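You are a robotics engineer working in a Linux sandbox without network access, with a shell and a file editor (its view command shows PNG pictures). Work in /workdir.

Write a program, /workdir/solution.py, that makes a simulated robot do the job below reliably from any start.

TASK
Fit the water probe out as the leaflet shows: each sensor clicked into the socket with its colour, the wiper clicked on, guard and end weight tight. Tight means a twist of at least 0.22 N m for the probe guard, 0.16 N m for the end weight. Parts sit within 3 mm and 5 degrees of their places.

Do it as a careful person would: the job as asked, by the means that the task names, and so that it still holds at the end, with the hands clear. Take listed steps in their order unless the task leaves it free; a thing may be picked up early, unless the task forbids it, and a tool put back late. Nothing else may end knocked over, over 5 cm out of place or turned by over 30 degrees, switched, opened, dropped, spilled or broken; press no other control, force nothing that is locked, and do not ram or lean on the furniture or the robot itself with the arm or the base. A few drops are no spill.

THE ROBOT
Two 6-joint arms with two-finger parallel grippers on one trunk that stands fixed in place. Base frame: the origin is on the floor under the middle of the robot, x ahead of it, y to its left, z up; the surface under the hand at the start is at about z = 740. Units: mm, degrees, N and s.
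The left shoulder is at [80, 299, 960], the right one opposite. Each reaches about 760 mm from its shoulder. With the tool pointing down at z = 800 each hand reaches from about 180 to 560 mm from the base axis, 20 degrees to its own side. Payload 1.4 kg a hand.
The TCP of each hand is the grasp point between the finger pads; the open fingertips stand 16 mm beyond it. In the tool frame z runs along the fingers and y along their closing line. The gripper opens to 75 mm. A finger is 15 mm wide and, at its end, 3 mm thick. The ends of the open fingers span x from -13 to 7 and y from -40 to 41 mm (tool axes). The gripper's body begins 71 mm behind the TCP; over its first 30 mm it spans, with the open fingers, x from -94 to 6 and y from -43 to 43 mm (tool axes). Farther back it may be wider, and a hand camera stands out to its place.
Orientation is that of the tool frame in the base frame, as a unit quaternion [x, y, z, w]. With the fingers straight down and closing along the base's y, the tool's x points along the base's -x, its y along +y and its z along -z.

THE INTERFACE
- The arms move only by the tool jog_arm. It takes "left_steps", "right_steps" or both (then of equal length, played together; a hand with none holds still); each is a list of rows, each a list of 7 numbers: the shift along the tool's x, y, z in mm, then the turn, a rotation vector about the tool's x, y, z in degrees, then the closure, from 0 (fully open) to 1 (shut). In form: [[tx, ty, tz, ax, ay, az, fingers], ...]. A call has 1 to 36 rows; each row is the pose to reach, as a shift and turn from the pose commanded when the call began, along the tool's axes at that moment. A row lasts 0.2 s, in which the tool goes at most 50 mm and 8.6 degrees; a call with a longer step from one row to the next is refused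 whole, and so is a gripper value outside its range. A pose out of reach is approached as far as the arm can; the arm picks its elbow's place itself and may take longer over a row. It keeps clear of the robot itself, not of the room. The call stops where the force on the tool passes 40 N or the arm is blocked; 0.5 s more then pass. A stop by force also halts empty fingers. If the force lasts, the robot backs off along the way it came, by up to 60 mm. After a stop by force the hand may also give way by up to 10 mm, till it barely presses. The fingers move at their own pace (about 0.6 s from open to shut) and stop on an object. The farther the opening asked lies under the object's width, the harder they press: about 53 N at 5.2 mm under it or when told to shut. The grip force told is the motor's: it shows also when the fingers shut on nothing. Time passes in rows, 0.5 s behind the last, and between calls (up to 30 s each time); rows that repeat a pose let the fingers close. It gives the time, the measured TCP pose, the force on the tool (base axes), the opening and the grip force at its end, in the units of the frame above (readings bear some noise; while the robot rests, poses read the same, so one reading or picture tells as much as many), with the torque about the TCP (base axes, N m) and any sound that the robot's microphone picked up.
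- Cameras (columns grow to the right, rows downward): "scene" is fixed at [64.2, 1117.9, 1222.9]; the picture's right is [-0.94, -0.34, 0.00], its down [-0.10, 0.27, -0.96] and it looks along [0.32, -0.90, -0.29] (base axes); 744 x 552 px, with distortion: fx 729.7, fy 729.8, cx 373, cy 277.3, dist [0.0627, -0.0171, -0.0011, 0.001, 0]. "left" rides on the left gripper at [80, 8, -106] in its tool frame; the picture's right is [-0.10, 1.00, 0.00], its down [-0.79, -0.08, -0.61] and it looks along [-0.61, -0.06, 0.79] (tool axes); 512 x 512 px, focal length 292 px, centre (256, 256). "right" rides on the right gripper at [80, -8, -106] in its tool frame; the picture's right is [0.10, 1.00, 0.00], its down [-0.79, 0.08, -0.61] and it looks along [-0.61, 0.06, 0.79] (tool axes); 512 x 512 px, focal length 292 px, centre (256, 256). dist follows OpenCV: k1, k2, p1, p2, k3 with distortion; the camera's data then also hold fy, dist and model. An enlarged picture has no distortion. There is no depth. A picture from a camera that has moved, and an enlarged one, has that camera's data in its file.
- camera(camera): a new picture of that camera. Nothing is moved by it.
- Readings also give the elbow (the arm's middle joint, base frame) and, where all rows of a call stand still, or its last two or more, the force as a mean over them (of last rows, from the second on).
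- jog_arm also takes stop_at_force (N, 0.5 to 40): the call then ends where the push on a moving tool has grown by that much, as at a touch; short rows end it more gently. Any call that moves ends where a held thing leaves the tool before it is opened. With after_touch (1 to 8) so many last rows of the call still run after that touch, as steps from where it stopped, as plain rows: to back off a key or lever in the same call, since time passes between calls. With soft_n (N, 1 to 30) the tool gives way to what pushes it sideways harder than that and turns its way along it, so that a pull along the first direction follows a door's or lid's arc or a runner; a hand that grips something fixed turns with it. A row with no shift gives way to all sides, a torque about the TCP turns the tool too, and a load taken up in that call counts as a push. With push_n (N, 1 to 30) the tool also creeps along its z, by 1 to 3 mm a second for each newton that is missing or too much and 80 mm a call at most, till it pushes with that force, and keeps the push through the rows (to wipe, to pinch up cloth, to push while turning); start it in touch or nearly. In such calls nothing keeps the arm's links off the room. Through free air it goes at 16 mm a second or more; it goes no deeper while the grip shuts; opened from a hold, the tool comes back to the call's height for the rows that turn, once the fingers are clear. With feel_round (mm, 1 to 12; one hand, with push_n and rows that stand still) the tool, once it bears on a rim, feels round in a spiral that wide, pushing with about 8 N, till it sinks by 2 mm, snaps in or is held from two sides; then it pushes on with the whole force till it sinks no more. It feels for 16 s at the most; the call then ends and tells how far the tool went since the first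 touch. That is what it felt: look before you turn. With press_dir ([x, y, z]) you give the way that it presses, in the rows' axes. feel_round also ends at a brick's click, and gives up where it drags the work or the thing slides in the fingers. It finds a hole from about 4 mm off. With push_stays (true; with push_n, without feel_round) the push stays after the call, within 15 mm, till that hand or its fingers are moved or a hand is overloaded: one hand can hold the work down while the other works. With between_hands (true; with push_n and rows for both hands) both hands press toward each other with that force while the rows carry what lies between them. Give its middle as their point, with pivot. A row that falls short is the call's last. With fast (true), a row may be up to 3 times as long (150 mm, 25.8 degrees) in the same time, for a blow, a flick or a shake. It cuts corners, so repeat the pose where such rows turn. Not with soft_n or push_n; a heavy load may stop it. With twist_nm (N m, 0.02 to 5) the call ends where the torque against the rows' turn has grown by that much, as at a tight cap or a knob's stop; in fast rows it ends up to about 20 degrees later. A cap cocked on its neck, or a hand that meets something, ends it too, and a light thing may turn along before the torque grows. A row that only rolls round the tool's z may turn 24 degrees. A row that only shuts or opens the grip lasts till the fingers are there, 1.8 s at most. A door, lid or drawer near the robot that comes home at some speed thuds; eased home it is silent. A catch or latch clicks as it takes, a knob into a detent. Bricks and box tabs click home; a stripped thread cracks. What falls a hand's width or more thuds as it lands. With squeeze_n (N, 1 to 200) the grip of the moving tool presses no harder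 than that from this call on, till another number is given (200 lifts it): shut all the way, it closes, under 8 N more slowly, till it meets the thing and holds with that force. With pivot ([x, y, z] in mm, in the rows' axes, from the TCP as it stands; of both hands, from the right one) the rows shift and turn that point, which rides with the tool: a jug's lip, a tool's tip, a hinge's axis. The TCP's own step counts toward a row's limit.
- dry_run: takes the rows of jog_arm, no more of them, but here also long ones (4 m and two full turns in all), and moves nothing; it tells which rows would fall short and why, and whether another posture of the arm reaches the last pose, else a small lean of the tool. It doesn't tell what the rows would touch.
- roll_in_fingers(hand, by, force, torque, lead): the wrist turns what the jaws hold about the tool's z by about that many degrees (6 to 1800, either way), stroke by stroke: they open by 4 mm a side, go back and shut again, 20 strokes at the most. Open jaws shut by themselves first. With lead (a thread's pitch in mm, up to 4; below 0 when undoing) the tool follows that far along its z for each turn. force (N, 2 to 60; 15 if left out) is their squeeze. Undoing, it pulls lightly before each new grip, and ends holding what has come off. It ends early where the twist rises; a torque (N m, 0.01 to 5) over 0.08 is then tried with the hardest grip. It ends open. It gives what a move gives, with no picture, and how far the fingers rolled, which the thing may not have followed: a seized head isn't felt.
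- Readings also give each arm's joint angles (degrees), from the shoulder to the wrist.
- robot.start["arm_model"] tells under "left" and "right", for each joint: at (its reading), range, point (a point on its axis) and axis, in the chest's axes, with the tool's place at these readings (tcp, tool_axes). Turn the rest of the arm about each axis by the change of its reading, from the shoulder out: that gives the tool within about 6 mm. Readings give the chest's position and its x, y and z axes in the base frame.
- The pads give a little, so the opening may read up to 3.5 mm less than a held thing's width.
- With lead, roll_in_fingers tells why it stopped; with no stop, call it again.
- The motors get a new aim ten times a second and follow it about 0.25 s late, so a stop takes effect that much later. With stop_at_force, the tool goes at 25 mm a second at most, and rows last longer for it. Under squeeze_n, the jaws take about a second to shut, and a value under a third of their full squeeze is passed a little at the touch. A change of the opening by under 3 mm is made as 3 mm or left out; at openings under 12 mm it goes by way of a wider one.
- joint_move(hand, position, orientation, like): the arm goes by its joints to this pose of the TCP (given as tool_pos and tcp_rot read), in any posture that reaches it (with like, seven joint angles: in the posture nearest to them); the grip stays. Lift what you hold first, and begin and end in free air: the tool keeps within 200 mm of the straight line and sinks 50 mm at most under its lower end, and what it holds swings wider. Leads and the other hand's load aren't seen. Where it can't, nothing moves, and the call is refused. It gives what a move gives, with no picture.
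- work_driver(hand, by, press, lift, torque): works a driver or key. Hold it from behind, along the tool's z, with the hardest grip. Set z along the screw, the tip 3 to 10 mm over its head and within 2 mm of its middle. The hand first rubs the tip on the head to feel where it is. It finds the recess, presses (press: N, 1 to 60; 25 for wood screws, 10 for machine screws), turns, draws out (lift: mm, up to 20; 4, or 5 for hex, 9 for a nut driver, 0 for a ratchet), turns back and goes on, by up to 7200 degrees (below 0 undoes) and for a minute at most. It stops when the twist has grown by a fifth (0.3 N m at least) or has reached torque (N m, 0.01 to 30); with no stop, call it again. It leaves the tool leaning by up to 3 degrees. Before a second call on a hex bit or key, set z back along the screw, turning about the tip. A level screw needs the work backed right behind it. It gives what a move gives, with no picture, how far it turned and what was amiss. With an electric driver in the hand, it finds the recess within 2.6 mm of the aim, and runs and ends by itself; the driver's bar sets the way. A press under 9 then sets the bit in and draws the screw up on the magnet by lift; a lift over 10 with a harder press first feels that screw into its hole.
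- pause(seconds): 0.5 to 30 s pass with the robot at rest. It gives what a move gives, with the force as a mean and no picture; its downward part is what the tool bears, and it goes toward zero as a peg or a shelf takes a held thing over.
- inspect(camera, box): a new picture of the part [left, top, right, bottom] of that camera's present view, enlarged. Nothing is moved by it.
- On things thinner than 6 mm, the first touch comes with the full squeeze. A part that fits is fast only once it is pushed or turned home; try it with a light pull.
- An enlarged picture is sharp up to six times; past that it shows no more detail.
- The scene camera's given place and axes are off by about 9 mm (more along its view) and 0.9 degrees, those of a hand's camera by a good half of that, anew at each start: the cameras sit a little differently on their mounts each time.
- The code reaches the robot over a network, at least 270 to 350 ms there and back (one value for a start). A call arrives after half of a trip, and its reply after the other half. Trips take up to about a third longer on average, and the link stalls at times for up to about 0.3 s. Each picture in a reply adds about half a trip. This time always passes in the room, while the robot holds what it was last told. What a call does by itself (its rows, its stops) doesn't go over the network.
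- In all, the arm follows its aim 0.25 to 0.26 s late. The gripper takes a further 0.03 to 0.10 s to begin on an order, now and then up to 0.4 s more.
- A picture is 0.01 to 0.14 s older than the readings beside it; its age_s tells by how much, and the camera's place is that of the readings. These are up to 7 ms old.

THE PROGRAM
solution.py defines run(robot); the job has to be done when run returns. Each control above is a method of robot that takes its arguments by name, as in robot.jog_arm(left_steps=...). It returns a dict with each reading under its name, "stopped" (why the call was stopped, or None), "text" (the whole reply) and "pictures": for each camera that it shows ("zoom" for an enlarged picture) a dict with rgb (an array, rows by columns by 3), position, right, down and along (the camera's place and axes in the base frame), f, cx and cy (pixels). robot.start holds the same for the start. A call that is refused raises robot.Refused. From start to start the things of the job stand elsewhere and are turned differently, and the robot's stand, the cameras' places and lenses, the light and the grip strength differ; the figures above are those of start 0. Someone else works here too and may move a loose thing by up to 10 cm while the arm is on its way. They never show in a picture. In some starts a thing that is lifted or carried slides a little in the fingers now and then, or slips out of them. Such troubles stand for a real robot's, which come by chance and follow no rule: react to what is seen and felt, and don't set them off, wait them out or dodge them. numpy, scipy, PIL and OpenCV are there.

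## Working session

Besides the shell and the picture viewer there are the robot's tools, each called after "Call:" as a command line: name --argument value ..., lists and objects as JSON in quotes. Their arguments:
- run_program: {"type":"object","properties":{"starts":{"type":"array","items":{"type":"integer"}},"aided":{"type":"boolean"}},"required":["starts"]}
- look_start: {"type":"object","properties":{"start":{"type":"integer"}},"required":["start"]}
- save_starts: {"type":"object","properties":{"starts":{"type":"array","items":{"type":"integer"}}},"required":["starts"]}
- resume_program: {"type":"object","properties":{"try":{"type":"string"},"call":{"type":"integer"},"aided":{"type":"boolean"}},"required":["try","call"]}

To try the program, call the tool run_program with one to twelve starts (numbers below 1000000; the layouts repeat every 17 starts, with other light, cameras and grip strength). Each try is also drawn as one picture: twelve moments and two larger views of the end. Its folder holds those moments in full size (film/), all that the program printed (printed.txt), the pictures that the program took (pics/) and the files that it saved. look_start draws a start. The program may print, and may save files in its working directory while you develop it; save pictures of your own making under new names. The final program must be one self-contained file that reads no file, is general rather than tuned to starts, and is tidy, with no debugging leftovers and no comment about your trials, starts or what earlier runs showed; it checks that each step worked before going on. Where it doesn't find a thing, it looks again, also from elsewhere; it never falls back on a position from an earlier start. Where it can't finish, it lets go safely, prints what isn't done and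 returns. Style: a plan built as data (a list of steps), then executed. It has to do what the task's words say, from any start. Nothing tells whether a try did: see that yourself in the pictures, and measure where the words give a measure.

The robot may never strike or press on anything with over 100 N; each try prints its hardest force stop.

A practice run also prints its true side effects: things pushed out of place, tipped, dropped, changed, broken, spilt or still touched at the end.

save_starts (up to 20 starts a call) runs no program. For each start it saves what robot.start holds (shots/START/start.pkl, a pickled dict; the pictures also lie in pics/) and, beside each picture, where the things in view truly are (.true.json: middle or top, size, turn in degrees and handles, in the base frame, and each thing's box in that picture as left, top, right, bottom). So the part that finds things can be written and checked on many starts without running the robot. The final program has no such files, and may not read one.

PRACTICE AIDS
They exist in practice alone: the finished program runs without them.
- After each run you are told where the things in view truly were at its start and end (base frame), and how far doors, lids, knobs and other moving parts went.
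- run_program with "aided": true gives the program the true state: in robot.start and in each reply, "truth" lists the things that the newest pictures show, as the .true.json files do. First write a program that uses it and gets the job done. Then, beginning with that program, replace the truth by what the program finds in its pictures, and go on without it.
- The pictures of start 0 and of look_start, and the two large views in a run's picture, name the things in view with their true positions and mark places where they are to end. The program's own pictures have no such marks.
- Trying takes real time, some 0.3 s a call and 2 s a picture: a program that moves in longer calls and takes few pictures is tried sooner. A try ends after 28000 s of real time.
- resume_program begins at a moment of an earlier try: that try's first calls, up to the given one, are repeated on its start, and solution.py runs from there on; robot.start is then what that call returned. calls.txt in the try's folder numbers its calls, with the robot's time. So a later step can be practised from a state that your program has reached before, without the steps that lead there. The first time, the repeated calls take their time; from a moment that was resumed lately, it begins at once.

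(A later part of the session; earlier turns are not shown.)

```bash
cd /workdir && cat src/a_geom.py src/b_shapes.py src/c_parts.py
```

```text
import copy
import functools

import cv2
import numpy as np
from scipy.linalg import block_diag
from scipy.optimize import least_squares
from scipy.sparse.csgraph import dijkstra
from scipy.spatial import ConvexHull
from scipy.spatial.transform import Rotation

# ------------------------------------------------------------------ geometry
# A pose is a 4 x 4 matrix; lengths are in mm and angles in degrees.

EX, EY, UP = np.eye(3)


def vec(*values):
    return np.array(values, float)


def norm(v):
    return float(np.linalg.norm(v))


def unit(v):
    return np.asarray(v, float) / max(norm(v), 1e-9)


def heading(azimuth):
    return vec(np.cos(np.radians(azimuth)), np.sin(np.radians(azimuth)), 0)


def azimuth_of(v):
    return float(np.degrees(np.arctan2(v[1], v[0])))


def wrap(angle):
    return (angle + 180) % 360 - 180


def angle_between(a, b):
    return float(np.degrees(np.arccos(np.clip(unit(a) @ unit(b), -1, 1))))


def rotation(rotvec):
    return cv2.Rodrigues(np.radians(np.asarray(rotvec, float)))[0]


def rotvec_of(matrix):
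    return Rotation.from_matrix(matrix[:3, :3]).as_rotvec(degrees=True)


def swing(a, b):
    """The smallest turn that takes direction a to direction b, as a rotation vector."""
    axis = np.cross(a, b)
    if norm(axis) < 1e-6:
        axis = np.cross(a, EX if abs(unit(a)[0]) < 0.9 else EY)
    return unit(axis) * angle_between(a, b)


def pose(position=(0, 0, 0), axes=np.eye(3)):
    result = np.eye(4)
    result[:3, :3], result[:3, 3] = axes, position
    return result


def inv(p):
    return pose(-p[:3, :3].T @ p[:3, 3], p[:3, :3].T)


def apply(p, points):
    return np.asarray(points, float) @ p[:3, :3].T + p[:3, 3]


def shifted(p, shift):
    return pose(shift) @ p


def turned(p, rotvec, about):
    r = rotation(rotvec)
    return pose(about - r @ about, r) @ p


def along(p, z):
    """The point at height z on the z axis of a pose."""
    return p[:3, 3] + z * p[:3, 2]


def line_of(a, b, stride, turn):
    """Poses from a (left out) to b, in steps of no more than stride (mm) and turn (degrees)."""
    shift, rotvec = b[:3, 3] - a[:3, 3], rotvec_of(b @ inv(a))
    count = max(1, int(np.ceil(max(norm(shift) / stride, norm(rotvec) / turn))))
    return [pose(a[:3, 3] + share * shift, rotation(share * rotvec) @ a[:3, :3])
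            for share in np.arange(1, count + 1) / count]


def upright(position, azimuth=0):
    return pose(position, rotation(UP * azimuth))


def pointing(position, axis):
    return pose(position, rotation(swing(UP, axis)))


def pitched(position, azimuth, pitch):
    """A tool pose with a level closing line, the fingers raised from straight down toward the azimuth."""
    z = heading(azimuth) * np.sin(np.radians(pitch)) - UP * np.cos(np.radians(pitch))
    y = heading(azimuth + 90)
    return pose(position, np.column_stack([np.cross(y, z), y, z]))


# ------------------------------------------------------------------ shapes
# A shape holds the edges that a camera can see of a thing and the solids that hide or block.
# An edge's cue is the colour that its inner side has more of; without a cue any contrast counts.

NO_CUE = np.zeros(3)


class Tube:
    """A cylinder along z, hollow if it has a bore."""

    def __init__(self, radius, low, high, at=(0, 0), bore=0):
        self.radius, self.low, self.high, self.at, self.bore = radius, low, high, vec(*at), bore

    def _span(self, start, step, radius):
        p, d = start[:2] - self.at, step[:, :2]
        a = np.maximum((d * d).sum(1), 1e-9)
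        b = d @ p / a
        half = np.sqrt(np.maximum(b * b - (p @ p - radius ** 2) / a, 0))
        return -b - half, -b + half

    def hides(self, eye, points, margin):
        step = points - eye
        dz = np.where(abs(step[:, 2]) < 1e-6, 1e-6, step[:, 2])
        ends = np.sort([(self.low - margin - eye[2]) / dz, (self.high + margin - eye[2]) / dz], axis=0)
        enter, leave = self._span(eye, step, self.radius + margin)
        enter, leave = np.maximum(np.maximum(enter, ends[0]), 0), np.minimum(np.minimum(leave, ends[1]), 1)
        if not self.bore:
            return enter < leave
        bore_in, bore_out = self._span(eye, step, self.bore - margin)
        return (enter < leave) & ((enter < bore_in) | (leave > bore_out))

    def distance(self, points):
        r = np.linalg.norm(points[:, :2] - self.at, axis=1) - self.radius
        z = np.maximum(self.low - points[:, 2], points[:, 2] - self.high)
        return np.hypot(np.maximum(r, 0), np.maximum(z, 0)) + np.minimum(np.maximum(r, z), 0)

    def skin(self):
        return [vec(*self.at, z) + self.radius * heading(azimuth)
                for z in np.linspace(self.low, self.high, 2 + int((self.high - self.low) / 16))
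                for azimuth in range(0, 360, 30 if self.radius > 10 else 90)]


class Hull:
    """The convex hull of some corners."""

    def __init__(self, corners):
        self.corners = np.array(corners, float)
        self.planes = np.unique(ConvexHull(self.corners).equations.round(6), axis=0)

    def hides(self, eye, points, margin):
        height = self.planes[:, :3] @ eye + self.planes[:, 3] - margin
        rate = (points - eye) @ self.planes[:, :3].T
        rate = np.where(abs(rate) < 1e-9, 1e-9, rate)
        cross = -height / rate
        return np.where(rate < 0, cross, 0).max(1).clip(0) < np.where(rate > 0, cross, 1).min(1).clip(None, 1)

    def distance(self, points):
        return (points @ self.planes[:, :3].T + self.planes[:, 3]).max(1)

    def skin(self):
        return self.corners


def box(xs, ys, zs):
    return Hull([(x, y, z) for x in xs for y in ys for z in zs])


class Shape:
    def __init__(self, spacing=1.5):
        self.spacing, self.solids, self.flanks, self.fixed = spacing, [], [], []

    def _shares(self, length, fewest):
        count = max(fewest, int(length / self.spacing))
        return (np.arange(count) + 0.5) / count

    def solid(self, solid):
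        self.solids.append(solid)
        return self

    def flank(self, radius, low, high, cue=NO_CUE, at=(0, 0)):
        """The two outlines of a cylinder."""
        self.flanks.append((radius, low + (high - low) * self._shares(high - low, 3), vec(*at), cue))
        return self

    def circle(self, radius, z, cue=NO_CUE, inner=(-1, 0), at=(0, 0), facing=0):
        """inner: the (radial, axial) way to the cue's side; facing: 1 for the near half only, -1 for the far."""
        angle = 2 * np.pi * self._shares(2 * np.pi * radius, 20)
        out = np.column_stack([np.cos(angle), np.sin(angle), 0 * angle])
        self.fixed.append(np.column_stack([vec(*at, z) + radius * out, np.cross(UP, out),
                                           inner[0] * out + inner[1] * UP, 0 * out + cue, facing * out]))
        return self

    def line(self, a, b, cue=NO_CUE, inner=UP):
        a, b = vec(*a), vec(*b)
        share = self._shares(norm(b - a) / 2, 3)[:, None]
        self.fixed.append(np.hstack([a + share * (b - a), 0 * share + np.r_[unit(b - a), inner, cue, 0, 0, 0]]))
        return self

    def rectangle(self, xs, ys, z, cue=NO_CUE, middle=(0, 0, 0)):
        corners = [vec(xs[0], ys[0], z), vec(xs[1], ys[0], z), vec(xs[1], ys[1], z), vec(xs[0], ys[1], z)]
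        for a, b in zip(corners, corners[1:] + corners[:1]):
            self.line(a, b, cue, unit(middle - (a + b) / 2))
        return self

    def block(self, xs, ys, zs, cue):
        middle = np.mean([xs, ys, zs], axis=1)
        for x in xs:
            for y in ys:
                self.line((x, y, zs[0]), (x, y, zs[1]), cue, unit(middle - (x, y, middle[2])))
        return self.rectangle(xs, ys, zs[0], cue, middle).rectangle(xs, ys, zs[1], cue, middle).solid(box(xs, ys, zs))

    def hides(self, eye, points, margin):
        hidden = np.zeros(len(points), bool)
        for solid in self.solids:
            hidden |= solid.hides(eye, points, margin)
        return hidden

    def distance(self, points):
        return np.min([solid.distance(points) for solid in self.solids], axis=0)

    @functools.cache
    def skin(self):
        return np.vstack([solid.skin() for solid in self.solids])

    def edges(self, eye):
        """Rows of point, tangent, way to the inner side and cue, and which of them the eye sees."""
        rows = list(self.fixed)
        for radius, heights, at, cue in self.flanks:
            offset = vec(*(eye[:2] - at), 0)
            spread = np.degrees(np.arccos(min(radius / max(norm(offset), 1e-6), 1)))
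            for side in (-spread, spread):
                out = heading(azimuth_of(offset) + side)
                row = np.tile(np.r_[vec(*at, 0) + radius * out, UP, -out, cue, 0, 0, 0], (len(heights), 1))
                row[:, 2] = heights
                rows.append(row)
        rows = np.vstack(rows)
        facing = ((eye - rows[:, :3]) * rows[:, 12:]).sum(1) >= 0
        return rows[:, :12], facing & ~self.hides(eye, rows[:, :3], -0.05)



class Group(Shape):
    """Shapes that are fixed to each other, each given with its pose."""

    def __init__(self, *members):
        self.members = members

    def hides(self, eye, points, margin):
        return np.any([shape.hides(apply(inv(at), eye), apply(inv(at), points), margin)
                       for shape, at in self.members], axis=0)

    def distance(self, points):
        return np.min([shape.distance(apply(inv(at), points)) for shape, at in self.members], axis=0)

    @functools.cache
    def skin(self):
        return np.vstack([apply(at, shape.skin()) for shape, at in self.members])

    def edges(self, eye):
        parts = []
        for shape, at in self.members:
            rows, seen = shape.edges(apply(inv(at), eye))
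            turn = at[:3, :3].T
            parts.append(np.hstack([apply(at, rows[:, :3]), rows[:, 3:6] @ turn, rows[:, 6:9] @ turn, rows[:, 9:]])[seen])
        rows = np.vstack(parts)
        return rows, ~self.hides(eye, rows[:, :3], -0.35)

# ------------------------------------------------------------------ the kit
# Every part has its origin at the foot of its axis, with z up as it is fitted.

TABLE = 740.0
CUES = {"red": unit((2, -1, -1)), "blue": unit((-1, -0.15, 1.15)), "yellow": unit((1, 0.7, -1.7)),
        "green": unit((-1.2, 1.6, -0.4)), "orange": unit((1, 0, -1))}
DARK, LIGHT = unit((-1, -1, -1)), unit((1, 1, 1))
COLOURS = ("blue", "red", "green", "yellow")
PROBE_HEIGHT = 110.0
SOCKETS = {colour: 16.6 * heading(45 + 90 * k)[:2] for k, colour in enumerate(COLOURS)}
HOLDER_SLOTS = (-94, -58, -22, 14, 50, 90)


def probe_shape(turned_parts=True):
    """The probe in its clamp; the origin is the middle of the face with the sockets."""
    shape = Shape()
    shape.flank(24.5, -23, -12, DARK).circle(24.55, -0.15, DARK, facing=-1).solid(Tube(24.5, -25, -0.3))
    shape.circle(24.5, -25.05, CUES["blue"], (1, -1), facing=1)
    shape.flank(29, -63, -27, CUES["blue"]).circle(29, -64.4, CUES["blue"], (-1, 1), facing=1)
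    shape.flank(37.1, -100, -66).circle(37.1, -100.7, facing=1)
    shape.solid(Tube(29, -64.4, -25)).solid(Tube(37.1, -100.7, -64.4))
    if turned_parts:
        for colour, at in SOCKETS.items():
            shape.circle(7.77, 0, CUES[colour], (-1, 0), at).circle(4.8, 0, CUES[colour], (1, 0), at)
        shape.rectangle((-69.3, 69.3), (-49.7, 49.7), -100.7)
        shape.solid(box((-69.3, 69.3), (-49.7, 49.7), (-110, -100.7))).solid(box((-25, 12), (-58, -30), (-95, -64)))
    return shape


def holder_shape():
    return Shape().block((-115, 115), (-28, 28), (0, 25.7), NO_CUE)


def leaflet_shape():
    """A card that leans back along its y."""
    shape = Shape(4).line((-210, -95, 3), (210, -95, 3), LIGHT).line((-210, 45, 265), (210, 45, 265))
    for x in (-210, 210):
        shape.line((x, -95, 3), (x, 45, 265))
    return shape.solid(Hull([(x, y, z) for x in (-209, 209) for y, z in ((-94, 0), (96, 0), (46, 264))]))


def plug_shape():
    """The brass plug at the foot of a sensor or of the wiper shaft."""
    shape = Shape(1.0).flank(3.83, 2, 11.5, CUES["yellow"]).circle(3.72, 0.8, CUES["yellow"], (-1, 1), facing=1)
    return shape.circle(6, 12, inner=(-1, 1), facing=1).solid(Tube(3.7, 0.8, 12))


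def sensor_shape(colour):
    shape, cue = plug_shape(), CUES[colour]
    shape.flank(6, 13, 34).flank(5.92, 35, 69, cue).circle(5.92, 34.3, cue, (-1, 1), facing=1)
    if colour in ("green", "yellow"):
        shape.circle(5.92, 69.7, cue, (0, -1), facing=1).flank(6, 70, 75).solid(Tube(5.9, 69, 78))
    else:
        shape.circle(5.92, 69.4, cue, (-1, -1), facing=-1).solid(Tube(4.2, 69, 78))
    return shape.solid(Tube(5.9, 12, 69))


def shaft_shape():
    shape = plug_shape().flank(6, 13, 92).circle(6, 94, facing=-1).flank(3, 95, 100)
    return shape.solid(Tube(5.95, 12, 94)).solid(Tube(3, 94, 102))


def brush_shape():
    """A hub with an arm along x, under which the bristles hang."""
    shape = Shape(1.0).flank(7.05, 15.5, 26).circle(7.05, 14.7, inner=(-1, 1), facing=1)
    shape.circle(6.2, 28, facing=-1).solid(Tube(7.05, 14.7, 27.4))
    for y in (-4, 4):
        shape.line((8, y, 25), (21, y, 25)).line((21, y, 17), (21, y, 25))
    for y in (-2, 2):
        for x in (10, 20.5):
            shape.line((x, y, 1), (x, y, 16), DARK, np.sign(15 - x) * EX)
    return shape.solid(box((0, 21), (-4, 4), (17, 25))).solid(box((10, 20.5), (-2, 2), (0, 17)))


def ring_shape():
    shape, cue = Shape(), CUES["orange"]
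    shape.flank(30, 1, 10, cue).circle(30, 0, cue, (-1, 1), facing=1).circle(30, 11, cue, (-1, -1), facing=-1)
    shape.circle(25.3, 1, cue, (1, 1), facing=-1).circle(25.3, 9.9, cue, (1, -1), facing=1)
    return shape.solid(Tube(30, 0, 11, bore=26.5))


def guard_shape():
    """Two bands joined by bars; the top one is the longer and has the narrower bore."""
    shape = Shape().solid(Tube(28.9, 0, 100, bore=25)).solid(Tube(28.9, 100, 132, bore=21))
    for low, high in ((0, 26), (100, 132)):
        shape.flank(28.9, low + 1, high - 1, DARK)
        shape.circle(28.9, low, DARK, (-1, 1)).circle(28.9, high, DARK, (-1, -1))
    return shape


def weight_shape():
    shape = Shape().flank(27.5, 9.5, 17.5).circle(27.5, 8.6, inner=(-1, 1)).circle(27.5, 18.3, facing=-1)
    shape.circle(25.4, 21).circle(19.9, 1.5)
    return shape.solid(Tube(27.5, 8.6, 18.3)).solid(Tube(25.4, 18.3, 21)).solid(Tube(19.9, 1.5, 8.6))


def finger_shape(gap):
    """The gripper in the tool frame."""
    shape = Shape(0.6)
    for side in (-1, 1):
        def at(*points):
            return [(x, side * (gap / 2 + y), z) for x, y, z in points]
        shape.line(*at((5.8, 3.22, 13), (5.8, 6.31, -4)), DARK, -side * EY)
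        shape.line(*at((6, 6.79, -10), (5.8, 17.79, -36)), DARK, -side * EY)
        shape.line(*at((-7.8, -0.3, 12), (-46, 2.05, -30)), DARK, side * EY)
        shape.line(*at((4.9, 0.6, 15.75), (6.5, 2, 14.06)), DARK, -UP)
        tip = [(x, y, 16) for x in (6, -7) for y in (0, 2.8)]
        knee = [(x, y, -9) for x in (6, -27) for y in (0.5, 6.8)]
        root = [(x, y, -62) for x in (6, -75) for y in (2, 28)]
        shape.solid(Hull(at(*tip, *knee))).solid(Hull(at(*knee, *root)))
    return shape.solid(box((-94, 6), (-45, 45), (-101, -62)))
```

```bash
cd /workdir && cat src/d_vision.py
```

```text
# ------------------------------------------------------------------ fitting shapes to pictures

class Body:
    """A shape at a pose. slack gives how far a fit may shift (mm) and turn (degrees) it, as a
    6 x 6 covariance in base axes; a body without slack stays where it is."""

    def __init__(self, shape, at, slack=None):
        self.shape, self.pose, self.slack = shape, at.copy(), slack


def slack(shift, turn, axes=np.eye(3)):
    both = np.kron(np.eye(2), axes)
    return both @ np.diag(np.r_[np.ones(3) * shift, np.ones(3) * turn] ** 2) @ both.T


def sample(image, pixels):
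    at = pixels.astype(np.float32)
    return cv2.remap(image, at[..., 0], at[..., 1], cv2.INTER_LINEAR, borderMode=cv2.BORDER_REPLICATE)


class View:
    """A picture without distortion, with the camera's pose and the bodies that may hide things in it."""

    def __init__(self, picture):
        self.f, self.centre = picture["f"], vec(picture["cx"], picture["cy"]) - 0.5
        rgb = np.ascontiguousarray(picture["rgb"], np.uint8)
        if picture.get("dist") is not None:
            ideal = np.array([[self.f, 0, self.centre[0]], [0, self.f, self.centre[1]], [0, 0, 1]])
            real = ideal.copy()
            real[1, 1] = picture.get("fy", self.f)
            rgb = cv2.undistort(rgb, real, vec(*picture["dist"]), None, ideal)
        axes = np.column_stack([picture["right"], picture["down"], picture["along"]])
        self.pose = pose(picture["position"], Rotation.from_matrix(axes).as_matrix())
        self.rgb, self.size = rgb, vec(rgb.shape[1], rgb.shape[0])
        self.tone = np.sqrt(rgb.astype(np.float32) + 4) * 12
        self.blockers, self.slack, self._blurred = [], None, {}

    @property
    def eye(self):
        return self.pose[:3, 3]

    def blurred(self, sigma):
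        sigma = max(round(sigma * 2) / 2, 0.8)
        if sigma not in self._blurred:
            self._blurred[sigma] = cv2.GaussianBlur(self.tone, (0, 0), sigma)
        return self._blurred[sigma]

    def paint(self, cue):
        """For each pixel, from 0 to 1, whether it has the cue's colour, taking the table's as neutral."""
        tint = self.rgb / np.median(self.rgb[::4, ::4].reshape(-1, 3), axis=0).clip(20)
        level = tint.mean(2)
        if cue is DARK:
            return np.clip((0.78 - level) / 0.2, 0, 1).astype(np.float32)
        chroma = (tint - level[..., None]) / (level[..., None] + 0.15)
        amount = chroma @ cue
        pure = amount > 0.88 * np.linalg.norm(chroma, axis=2)
        return (pure * np.clip((amount - 0.15) / 0.15, 0, 1)).astype(np.float32)

    def depth(self, points):
        return (np.asarray(points) - self.eye) @ self.pose[:3, 2]

    def project(self, points):
        local = apply(inv(self.pose), points)
        return self.centre + self.f * local[..., :2] / np.maximum(local[..., 2:], 1)

    def contains(self, pixels, border=3):
        return ((pixels > border) & (pixels < self.size - 1 - border)).all(-1)

    def ray(self, pixel):
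        return unit(self.pose[:3, :3] @ np.r_[(pixel - self.centre) / self.f, 1])

    def on_level(self, pixel, z):
        ray = self.ray(pixel)
        return self.eye + ray * (z - self.eye[2]) / min(ray[2], -1e-3)

    def hidden(self, points, bodies=()):
        hidden = np.zeros(len(points), bool)
        for body in [*self.blockers, *bodies]:
            back = inv(body.pose)
            hidden |= body.shape.hides(apply(back, self.eye), apply(back, points), 0.6)
        return hidden

    def outline(self, body, others=(), whole=False):
        """The body's visible edge points: place, pixel, the picture's direction to the inner side, and cue.
        whole keeps those too that are outside the picture or behind other things."""
        rows, seen = body.shape.edges(apply(inv(body.pose), self.eye))
        rows = rows[seen]
        points, axes = apply(body.pose, rows[:, :3]), body.pose[:3, :3]
        pixels = self.project(points)
        tangent = self.project(points + 0.1 * rows[:, 3:6] @ axes.T) - pixels
        inner = self.project(points + 0.1 * rows[:, 6:9] @ axes.T) - pixels
        length = np.maximum(np.linalg.norm(tangent, axis=1, keepdims=True), 1e-9)
        normal = tangent[:, ::-1] * [1, -1] / length
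        normal *= np.where((normal * inner).sum(1, keepdims=True) < 0, -1, 1)
        depth = self.depth(points)
        keep = (depth > 20) & (length[:, 0] * depth > 0.015 * self.f)
        if not whole:
            keep &= self.contains(pixels) & ~self.hidden(points, [other for other in others if other is not body])
        return points[keep], pixels[keep], normal[keep], rows[keep, 9:]

    def contrast(self, pixels, normal, cues, reach):
        """How strong an edge there is at each offset along each normal."""
        step = max(0.5, reach / 12)
        offsets = np.arange(-np.ceil(reach / step) - 2, np.ceil(reach / step) + 3) * step
        sigma = max(step, 0.8)
        grid = pixels[:, None] + offsets[None, :, None] * normal[:, None]
        profile = np.mean([sample(self.blurred(sigma), grid + aside * normal[:, None, ::-1] * [1, -1])
                           for aside in (-2 * sigma, 0, 2 * sigma)], axis=0)
        slope = (profile[:, 2:] - profile[:, :-2]) * (1.25 * np.hypot(sigma, 0.8) / step)
        strength = np.where(cues.any(1)[:, None], np.einsum("nkc,nc->nk", slope, cues).clip(0),
                            np.linalg.norm(slope, axis=2))
        return offsets[1:-1], strength

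    def match(self, pixels, normal, cues, reach):
        """The offset of the likeliest edge along each normal, and how far it can be trusted."""
        offsets, strength = self.contrast(pixels, normal, cues, reach)
        before, here, after = strength[:, :-2], strength[:, 1:-1], strength[:, 2:]
        trust = np.where((here > before) & (here >= after), here ** 2 / (here ** 2 + 14 ** 2), 0)
        best = (trust * np.exp(-0.7 * (offsets[1:-1] / reach) ** 2)).argmax(1)
        pick = np.arange(len(best)), best
        bend = np.minimum(before[pick] - 2 * here[pick] + after[pick], -1e-6)
        fine = np.clip(0.5 * (before[pick] - after[pick]) / bend, -0.5, 0.5)
        return offsets[1:-1][best] + fine * (offsets[1] - offsets[0]), trust[pick]

    def agreement(self, body, others=(), within=0.5):
        """The share of the body's outline that the picture shows, and the number of points tried."""
        points, pixels, normal, cues = self.outline(body, others)
        if len(points) < 8:
            return 0.0, len(points)
        reach = max(1.2, within * self.f / np.median(self.depth(points)))
        offset, trust = self.match(pixels, normal, cues, 1.5 * reach)
        return float(np.mean((abs(offset) < reach) & (trust > 0.2))), len(points)


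def nudged(at, change):
    return shifted(turned(at, change[3:], at[:3, 3]), change[:3])


def fit(views, bodies, reaches=(3, 2, 1.2, 0.7, 0.5, 0.4)):
    """Moves the bodies and views that have slack till the outlines lie on the pictures' edges.
    Each round looks for edges within the next reach (mm). Returns their covariances."""
    free = [thing for thing in [*bodies, *views] if thing.slack is not None]
    slot = {id(thing): slice(6 * k, 6 * k + 6) for k, thing in enumerate(free)}
    prior = block_diag(*[np.linalg.inv(thing.slack) for thing in free])
    moved, normal_matrix = np.zeros(len(prior)), prior
    for reach in reaches:
        rows, offsets, trusts, scales = [], [], [], []
        for view in views:
            for body in bodies:
                points, pixels, normal, cues = view.outline(body, bodies)
                if len(points) < 4:
                    continue
                depth = view.depth(points)
                span = max(2.0, reach * view.f / np.median(depth))
                offset, trust = view.match(pixels, normal, cues, span)
                slant = -(normal * (pixels - view.centre)).sum(1) / view.f
                pull = np.column_stack([normal, slant]) @ view.pose[:3, :3].T * (view.f / depth)[:, None]
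                row = np.zeros((len(points), len(prior)))
                for thing, sign in ((body, 1), (view, -1)):
                    if id(thing) in slot:
                        lever = np.radians(np.cross(points - thing.pose[:3, 3], pull))
                        row[:, slot[id(thing)]] = sign * np.hstack([pull, lever])
                rows.append(row), offsets.append(offset), trusts.append(trust), scales.append(0 * trust + span)
        if not rows:
            break
        rows, offsets, trusts, scales = (np.concatenate(part) for part in (rows, offsets, trusts, scales))
        change = np.zeros(len(prior))
        for width in (1.0, 0.6, 0.35, 0.25, 0.2):
            weight = trusts / (1 + ((offsets - rows @ change) / (width * scales)) ** 2) ** 2 / (0.4 * scales) ** 2
            normal_matrix = prior + rows.T @ (rows * weight[:, None])
            change = np.linalg.solve(normal_matrix, rows.T @ (weight * offsets) - prior @ moved)
        moved += change
        for thing in free:
            thing.pose = nudged(thing.pose, change[slot[id(thing)]])
    spread = np.linalg.inv(normal_matrix)
    return [spread[slot[id(thing)], slot[id(thing)]] for thing in free]


def slide(view, body, radius, others=()):
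    """The sideways shift of the body, within radius (mm), at which its outline suits the picture best."""
    points, pixels, normal, cues = view.outline(body, others)
    if len(points) < 8:
        return np.zeros(3)
    depth = np.median(view.depth(points))
    span = radius * view.f / depth
    step = max(1.0, span / 28)
    shifts = np.mgrid[-28:29, -28:29].reshape(2, -1).T * span / 28
    some = slice(None, None, 1 + len(points) // 160)
    scores = edge_score(view, pixels[None, some] + shifts[:, None], normal[None, some], cues[some], step).mean(1)
    best = shifts[(scores * np.exp(-0.15 * (shifts ** 2).sum(1) / span ** 2)).argmax()]
    return view.pose[:3, :2] @ best * depth / view.f


def edge_score(view, pixels, normal, cues, sigma):
    """The edge strength, from 0 to 1, for each trial (first axis) under each of its points (second axis)."""
    sigma = max(sigma, 1.0)
    sides = [sample(view.blurred(sigma), pixels + 1.5 * sigma * aside)
             for aside in (normal, -normal, normal[..., ::-1] * [1, -1], normal[..., ::-1] * [-1, 1])]
    across, lengthwise = sides[0] - sides[1], sides[2] - sides[3]
    strength = np.where(cues.any(-1), (across * cues).sum(-1), np.linalg.norm(across, axis=-1))
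    strength = (strength - np.linalg.norm(lengthwise, axis=-1)).clip(0)
    return strength / (strength + 12) * view.contains(pixels)


def settle(view, body, radius, others=(), depths=(0,)):
    """Finds the body within radius (mm) of its pose, trying each of the depths. Returns the agreement."""
    fixed = [Body(other.shape, other.pose) for other in others]
    ray = unit(body.pose[:3, 3] - view.eye)
    trials = []
    for depth in depths:
        trial = Body(body.shape, shifted(body.pose, depth * ray), body.slack)
        trial.pose = shifted(trial.pose, slide(view, trial, radius, fixed))
        seen = copy.copy(view)
        seen.blockers = view.blockers + fixed
        fit([seen], [trial], [r for r in (4, 3, 2.2, 1.5, 1, 0.7, 0.5, 0.4) if r < max(1.6, radius / 3)])
        trials.append((view.agreement(trial, fixed)[0], trial.pose))
    score, body.pose = max(trials, key=lambda trial: trial[0])
    return score



def scan(view, shape, rests, middle, radius, grain, cue=None, count=3):
    """The likeliest poses, with their scores, of a shape that lies on the table within radius (mm) of middle,
    in one of the rest poses. With a cue, only the outline of the patches of that colour counts."""
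    cell = 12 * grain
    steps = np.arange(-np.ceil(radius / cell - 0.5), np.ceil(radius / cell - 0.5) + 1) * cell
    shifts = np.array([(x, y, 0) for x in range(-6, 6) for y in range(-6, 6)]) * grain
    paint = None if cue is None else cv2.GaussianBlur(view.paint(cue), (0, 0), 0.3 * grain * view.f / 500)
    found = []
    for spot in (vec(middle[0] + x, middle[1] + y, 0) for x in steps for y in steps
                 if np.hypot(x, y) < radius + cell / 2):
        centre = spot + UP * TABLE
        scale = view.f / max(view.depth(centre), 1)
        if view.depth(centre) < 60 or not view.contains(view.project(centre), -cell * scale):
            continue
        for rest in rests:
            at = shifted(rest, spot)
            points, _, normal, cues = view.outline(Body(shape, at), whole=True)
            chosen = np.ones(len(points), bool) if cue is None or cue is DARK else cues @ cue > 0.99
            if cue is DARK:
                beyond = view.eye + 3 * (points - 3 * normal @ view.pose[:3, :2].T - view.eye)
                chosen &= ~shape.hides(apply(inv(at), view.eye), apply(inv(at), beyond), 0)
            chosen = np.flatnonzero(chosen)[::1 + chosen.sum() // 56]
            if len(chosen) < 8:
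                continue
            trials = view.project(points[chosen] + shifts[:, None])
            if cue is None:
                values = edge_score(view, trials, normal[None, chosen], cues[chosen], 0.5 * grain * scale)
            else:
                aside = 0.6 * grain * scale * normal[chosen]
                inner = sample(paint, trials + aside) * view.contains(trials)
                if inner.max() < 0.3:
                    break
                values = inner - sample(paint, trials - aside) * view.contains(trials)
            best = values.mean(1).argmax()
            shown = ~view.hidden(points[chosen] + shifts[best])
            found.append((float((values[best] * shown).mean()), shifted(at, shifts[best])))
    best = []
    for score, at in sorted(found, key=lambda trial: -trial[0]):
        if len(best) < count and all(norm(at[:3, 3] - other[:3, 3]) > 4 * grain for _, other in best):
            best.append((score, at))
    return best
```

```bash
cd /workdir && cat src/e_arm.py src/f_room.py
```

```text
# ------------------------------------------------------------------ arms

UPPER_ARM, FOREARM, WRIST_LINK = 264.0, 252.2, 74.0
WRIST_IN_TOOL = vec(-44, 0, -166)
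OFFSET_SPREAD = vec(0.5, 0.8, 1, 2.5, 2.5, 2.5)


def arm_base(side):
    return vec(60, 300 * side, 960)


def arm_posture(side, tools, offsets=np.zeros(6)):
    """For each tool pose, how many degrees the joints keep from their limits (below 0: out of reach),
    and the places of shoulder, elbow, wrist pitch joint and wrist."""
    def dot(a, b):
        return (a * b).sum(1)

    tools = np.reshape(tools, (-1, 4, 4))
    wrist, fingers = tools[:, :3, :3] @ WRIST_IN_TOOL + tools[:, :3, 3], tools[:, :3, 2]
    out = (wrist - arm_base(side)) * (1, 1, 0)
    out /= np.linalg.norm(out, axis=1, keepdims=True)
    across = np.cross(UP, out)
    yaw = np.arcsin(dot(fingers, across).clip(-0.9999, 0.9999))
    link = (fingers - np.sin(yaw)[:, None] * across) / np.cos(yaw)[:, None]
    level_x = np.cross(across, link)
    roll = np.arctan2(dot(np.cross(level_x, tools[:, :3, 0]), fingers), dot(level_x, tools[:, :3, 0]))
    shoulder, joint = arm_base(side) + 20 * out, wrist - WRIST_LINK * link
    span, rise = dot(joint - shoulder, out), (joint - shoulder)[:, 2]
    cosine = (span ** 2 + rise ** 2 - UPPER_ARM ** 2 - FOREARM ** 2) / (2 * UPPER_ARM * FOREARM)
    bend = np.arccos(cosine.clip(-1, 1))
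    lean = np.arctan2(span, rise) - np.arctan2(FOREARM * np.sin(bend), UPPER_ARM + FOREARM * np.cos(bend))
    elbow = shoulder + UPPER_ARM * (out * np.sin(lean)[:, None] + UP * np.cos(lean)[:, None])
    pitch = np.arctan2(dot(link, out), link[:, 2]) - lean - bend
    azimuth, lean, bend, pitch, yaw, roll = np.degrees([np.arctan2(out[:, 1], out[:, 0]), lean, bend, pitch, yaw, roll])
    spare = np.array([120 - abs(azimuth), lean + 45, np.minimum(bend - 12, 150 - bend),
                      88 - abs(wrap(pitch - 13.76)), 80 - abs(yaw), 118 - abs(roll)]) - abs(offsets)[:, None]
    return np.minimum(spare.min(0), 1000 * (1 - cosine) - 12), (shoulder, elbow, joint, wrist)


def joint_lines(side, tool):
    """A point on each joint's axis, and the axes, from the shoulder out."""
    shoulder, elbow, joint, wrist = (place[0] for place in arm_posture(side, tool)[1])
    across = unit(np.cross(UP, shoulder - arm_base(side)))
    return (np.array([arm_base(side), shoulder, elbow, joint, wrist, wrist]),
            np.array([UP, across, across, across, np.cross(unit(wrist - joint), across), tool[:3, 2]]))


def jacobian(side, tool, point):
    """How a point that rides with the tool shifts (mm) and turns (degrees) for a degree of each joint."""
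    places, axes = joint_lines(side, tool)
    return np.hstack([np.radians(np.cross(axes, point - places)), axes]).T


class Hand:
    """One arm with its gripper and camera. offsets are what the joints truly have more than they read;
    mount corrects the camera's place on the fingers; aim is the commanded pose; load names what the
    fingers hold and held is its pose in the tool frame."""

    def __init__(self, link, name):
        self.link, self.name, self.side = link, name, 1 if name == "left" else -1
        self.closure, self.mount, self.offsets = 0.0, np.eye(4), np.zeros(6)
        self.aim, self.sightings, self.load, self.held = self.tool, [], None, None

    def read(self, key):
        return self.link.reading[f"{self.name}_{key}"]

    @property
    def tool_as_read(self):
        return pose(self.read("tool_pos"), Rotation.from_quat(self.read("tcp_rot")).as_matrix())

    @property
    def tool(self):
        return self.truly(self.tool_as_read)

    def truly(self, tool):
        for place, axis, offset in reversed([*zip(*joint_lines(self.side, tool), self.offsets)]):
            tool = turned(tool, offset * axis, place)
        return tool

    def as_read(self, tool):
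        read = tool
        for _ in range(3):
            read = read @ inv(self.truly(read)) @ tool
        return read

    @property
    def gap(self):
        return self.read("finger_gap")

    @property
    def force(self):
        return vec(*self.read("wrist_force"))

    def send(self, path, **options):
        """One call through these commanded poses. Returns why it ended short, or None."""
        back = inv(self.as_read(self.aim))
        steps = [back @ self.as_read(goal) for goal in path]
        rows = [[float(x) for x in (*step[:3, 3], *rotvec_of(step), self.closure)] for step in steps]
        reply = self.link.call("jog_arm", **{f"{self.name}_steps": rows}, **options)
        stopped = reply["stopped"] or ("out of reach" if "out of reach" in reply["text"] else None)
        self.aim = self.tool if stopped else path[-1]
        return stopped

    def move(self, *goals, stride=30, turn=7, rest=0, **options):
        """Takes the command through these poses."""
        path = [step for a, b in zip((self.aim, *goals), goals) for step in line_of(a, b, stride, turn)]
        path += path[-1:] * rest
        for first in range(0, len(path), 36):
            stopped = self.send(path[first:first + 36], **options)
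            if stopped:
                return stopped
        return None

    def go(self, *goals, **options):
        """Takes the unloaded tool through these poses, making up for how it trails the command."""
        self.aim = self.tool
        return self.move(*goals, **options)

    def set_gap(self, gap, **options):
        self.closure = float(np.clip(1 - gap / 75, 0, 1))
        return self.move(self.aim, rest=1, **options)

    def view(self, around, border=8):
        """A picture from this hand, enlarged to the given points."""
        return self.placed(self.link.zoom(self.name, self.lens(), around, border))

    def wide_view(self):
        """The half of the picture that the fingers leave free, at twice the detail."""
        width, height = (int(x) for x in self.lens().size)
        halves = [self.link.call("inspect", camera=self.name, box=[left, 0, left + width // 2, height // 2])
                  ["pictures"]["zoom"] for left in (0, width // 2)]
        return self.placed(View({**halves[0], "rgb": np.hstack([half["rgb"] for half in halves])}))

    def placed(self, view):
        view.pose, view.blockers = self.lens().pose, [Body(finger_shape(self.gap), self.tool)]
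        return view

    def lens(self):
        """The start picture's camera, put where the camera is now."""
        view = copy.copy(self.link.first_views[self.name])
        view.pose = self.tool @ self.mount @ self.link.first_mounts[self.name]
        return view

    def measure_mount(self):
        """Corrects the camera's place by where it sees the fingers. Returns the agreement."""
        view = self.view(apply(self.tool, [(0, y, z) for y in (-48, 48) for z in (-35, 25)]))
        view.blockers = []
        fingers = Body(finger_shape(self.gap), self.tool, slack(8, 0.3))
        score = settle(view, fingers, 16, depths=(-18, -12, -6, 0, 6, 12, 18))
        if score > 0.6:
            self.mount = inv(fingers.pose) @ self.tool @ self.mount
        return score


class Link:
    """The robot's interface, with its latest readings."""

    def __init__(self, robot):
        self.robot, self.reading = robot, robot.start
        self.first_views = {name: View(picture) for name, picture in robot.start["pictures"].items()}
        self.hands = [Hand(self, name) for name in ("left", "right")]
        self.first_mounts = {hand.name: inv(hand.tool) @ self.first_views[hand.name].pose for hand in self.hands}

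    def call(self, control, **arguments):
        reply = getattr(self.robot, control)(**arguments)
        if "left_tool_pos" in reply:
            self.reading = reply
        return reply

    def reconcile(self, hand, seen):
        """Takes one more sighting of the fixed, upright probe and finds the joint offsets that make all
        sightings agree. Returns the probe's pose."""
        hand.sightings.append((hand.tool_as_read, inv(hand.tool) @ seen))
        probe = upright((*seen[:2, 3], TABLE + PROBE_HEIGHT), azimuth_of(seen[:3, 0]))
        for _ in range(3):
            rows, errors = [], []
            for k, one in enumerate(self.hands):
                for read, relative in one.sightings:
                    at, row = one.truly(read) @ relative, np.zeros((6, 15))
                    row[:, 6 * k:6 * k + 6] = jacobian(one.side, one.truly(read), at[:3, 3])
                    row[[0, 1, 5], [12, 13, 14]] = -1
                    weight = np.repeat([1, 4], 3) / (0.5 + norm(relative[:3, 3]) / 200)
                    rows.append(weight[:, None] * row)
                    errors.append(weight * np.r_[at[:3, 3] - probe[:3, 3], rotvec_of(at @ inv(probe))])
                rows.append(np.eye(15)[6 * k:6 * k + 6] / OFFSET_SPREAD[:, None])
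                errors.append(one.offsets / OFFSET_SPREAD)
            change = np.linalg.lstsq(np.vstack(rows), -np.concatenate(errors), rcond=None)[0]
            probe = nudged(probe, vec(change[12], change[13], 0, 0, 0, change[14]))
            for k, one in enumerate(self.hands):
                one.offsets = one.offsets + change[6 * k:6 * k + 6]
        for one in self.hands:
            one.aim = one.tool
        return probe

    def zoom(self, camera, lens, around, border):
        pixels = lens.project(around).reshape(-1, 2)
        low, high = (np.clip(end, 0, lens.size) for end in (pixels.min(0) - border, pixels.max(0) + border))
        half = lens.size / 2 * np.clip(((high - low) / lens.size).max(), 1 / 6, 1)
        middle = np.clip((low + high) / 2, half, lens.size - half)
        window = [int(round(x)) for x in (*(middle - half), *(middle + half))]
        return View(self.call("inspect", camera=camera, box=window)["pictures"]["zoom"])



# ------------------------------------------------------------------ moving among the things

SAFE = 16.0


def hand_balls(gap):
    """Balls (x, y, z, radius) in the tool frame that cover the fingers, the gripper and its camera."""
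    balls = []
    for z in (16, 10, 3, -4, -12, -22, -34, -48, -62):
        depth, thickness = 13 + 0.87 * (16 - z), np.interp(-z, (-16, 9, 62), (2.8, 6.8, 28))
        balls += [(x, side * (gap / 2 + y), z, 0) for x in np.linspace(6, 6 - depth, 3 + int(depth / 30))
                  for y in (0, thickness) for side in (-1, 1)]
    balls += [(x, y, z, 8) for x in np.linspace(2, -90, 5) for y in np.linspace(-42, 42, 5) for z in (-68, -98)]
    balls += [(x, 0, -132 + 0.2 * x, 13) for x in (10, 30, 50)]
    return np.array(balls + [(84, 0, -111, 25), (-44, 0, -130, 42), (-44, 0, -166, 46)], float)


class Room:
    """What stands where, by name."""

    def __init__(self, things=()):
        self.things = dict(things)

    def others(self, *names):
        return [body for name, body in self.things.items() if name not in names]

    def but(self, *names):
        return Room({name: body for name, body in self.things.items() if name not in names})

    def clearance(self, hand, tools, gap, load=None):
        """For each tool pose: how far arm, hand and load (points in the tool frame) keep from the things,
        how far from the table, and the joints' spare degrees."""
        tools = np.reshape(tools, (-1, 4, 4))
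        spare, (_, elbow, joint, wrist) = arm_posture(hand.side, tools, hand.offsets)
        balls = hand_balls(gap)
        if load is not None:
            balls = np.vstack([balls, np.column_stack([load, np.zeros(len(load))])])
        arm = np.stack([(wrist + joint) / 2, *(joint + share * (elbow - joint) for share in (0, 0.2, 0.4, 0.6))], axis=1)
        points = np.hstack([balls[:, :3] @ tools[:, :3, :3].transpose(0, 2, 1) + tools[:, None, :3, 3], arm])
        radii = np.r_[balls[:, 3], np.full(arm.shape[1], 46)]
        room = np.full(points.shape[:2], 99.0)
        for body in self.things.values():
            skin = apply(body.pose, body.shape.skin())
            near = ((points > skin.min(0) - 80) & (points < skin.max(0) + 80)).all(2) & (spare > 0)[:, None]
            if near.any():
                room[near] = np.minimum(room[near], body.shape.distance(apply(inv(body.pose), points[near])))
        return (room - radii).min(1), (points[..., 2] - radii).min(1) - TABLE, spare

    def ease(self, hand, tools, gap, load=None):
        """How comfortable each tool pose is; below 0 it cannot be taken."""
        room, height, spare = self.clearance(hand, tools, gap, load)
        worst = np.min([room - 1, height - 0.5, spare - 3], axis=0)
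        return np.where(worst < 0, worst, 3 * np.minimum(room, 6) + 0.5 * np.minimum(spare, 25))

    def route(self, hand, goal, gap, load=None):
        """Poses that lead the tool to the goal in straight, free lines, or None."""
        ends = [hand.tool, goal]
        nodes = ends + [shifted(end, lift * UP - back * unit((end[:3, 3] - arm_base(hand.side)) * (1, 1, 0)))
                        for end in ends for lift, back in ((30, 0), (70, 0), (130, 0), (20, 60), (80, 80), (160, 90))]
        nodes += [pitched(arm_base(hand.side) + out * heading(azimuth) + rise * UP, azimuth, pitch)
                  for azimuth in range(-60, 61, 30) for out, rise, pitch in ((300, -30, 20), (320, 110, 50))]
        room, height, spare = self.clearance(hand, nodes, gap, load)
        room = np.minimum(np.minimum(room, height), SAFE)
        usable = (room > room[:2].min() - 0.5) & (spare > 3)
        usable[:2] = True
        length = np.array([[norm(a[:3, 3] - b[:3, 3]) + 2 * norm(rotvec_of(a @ inv(b))) + 20 for b in nodes]
                           for a in nodes]) * np.outer(usable, usable)
        checked = set()
        while True:
            before = dijkstra(length, indices=1, return_predecessors=True)[1]
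            chain = [0]
            while chain[-1] > 1 or len(chain) == 1:
                chain.append(before[chain[-1]])
            if chain[-1] < 0:
                return None
            for a, b in set(zip(chain, chain[1:])) - checked:
                path = line_of(nodes[a], nodes[b], 8, 3)
                ways = np.linalg.norm(np.array(path)[:, None, :3, 3] - np.array(nodes)[[a, b], :3, 3], axis=2)
                needed = np.minimum((room[[a, b]] + 0.15 * ways).min(1) - 1.5, SAFE - 1.5)
                free, above, slack_left = self.clearance(hand, path, gap, load)
                if (np.minimum(free, above) < needed).any() or slack_left.min() < min(2, spare[a] - 1, spare[b] - 1):
                    length[a, b] = length[b, a] = 0
                checked.add((a, b))
            if all(length[a, b] for a, b in zip(chain, chain[1:])):
                return [nodes[k] for k in chain[1:]]
```

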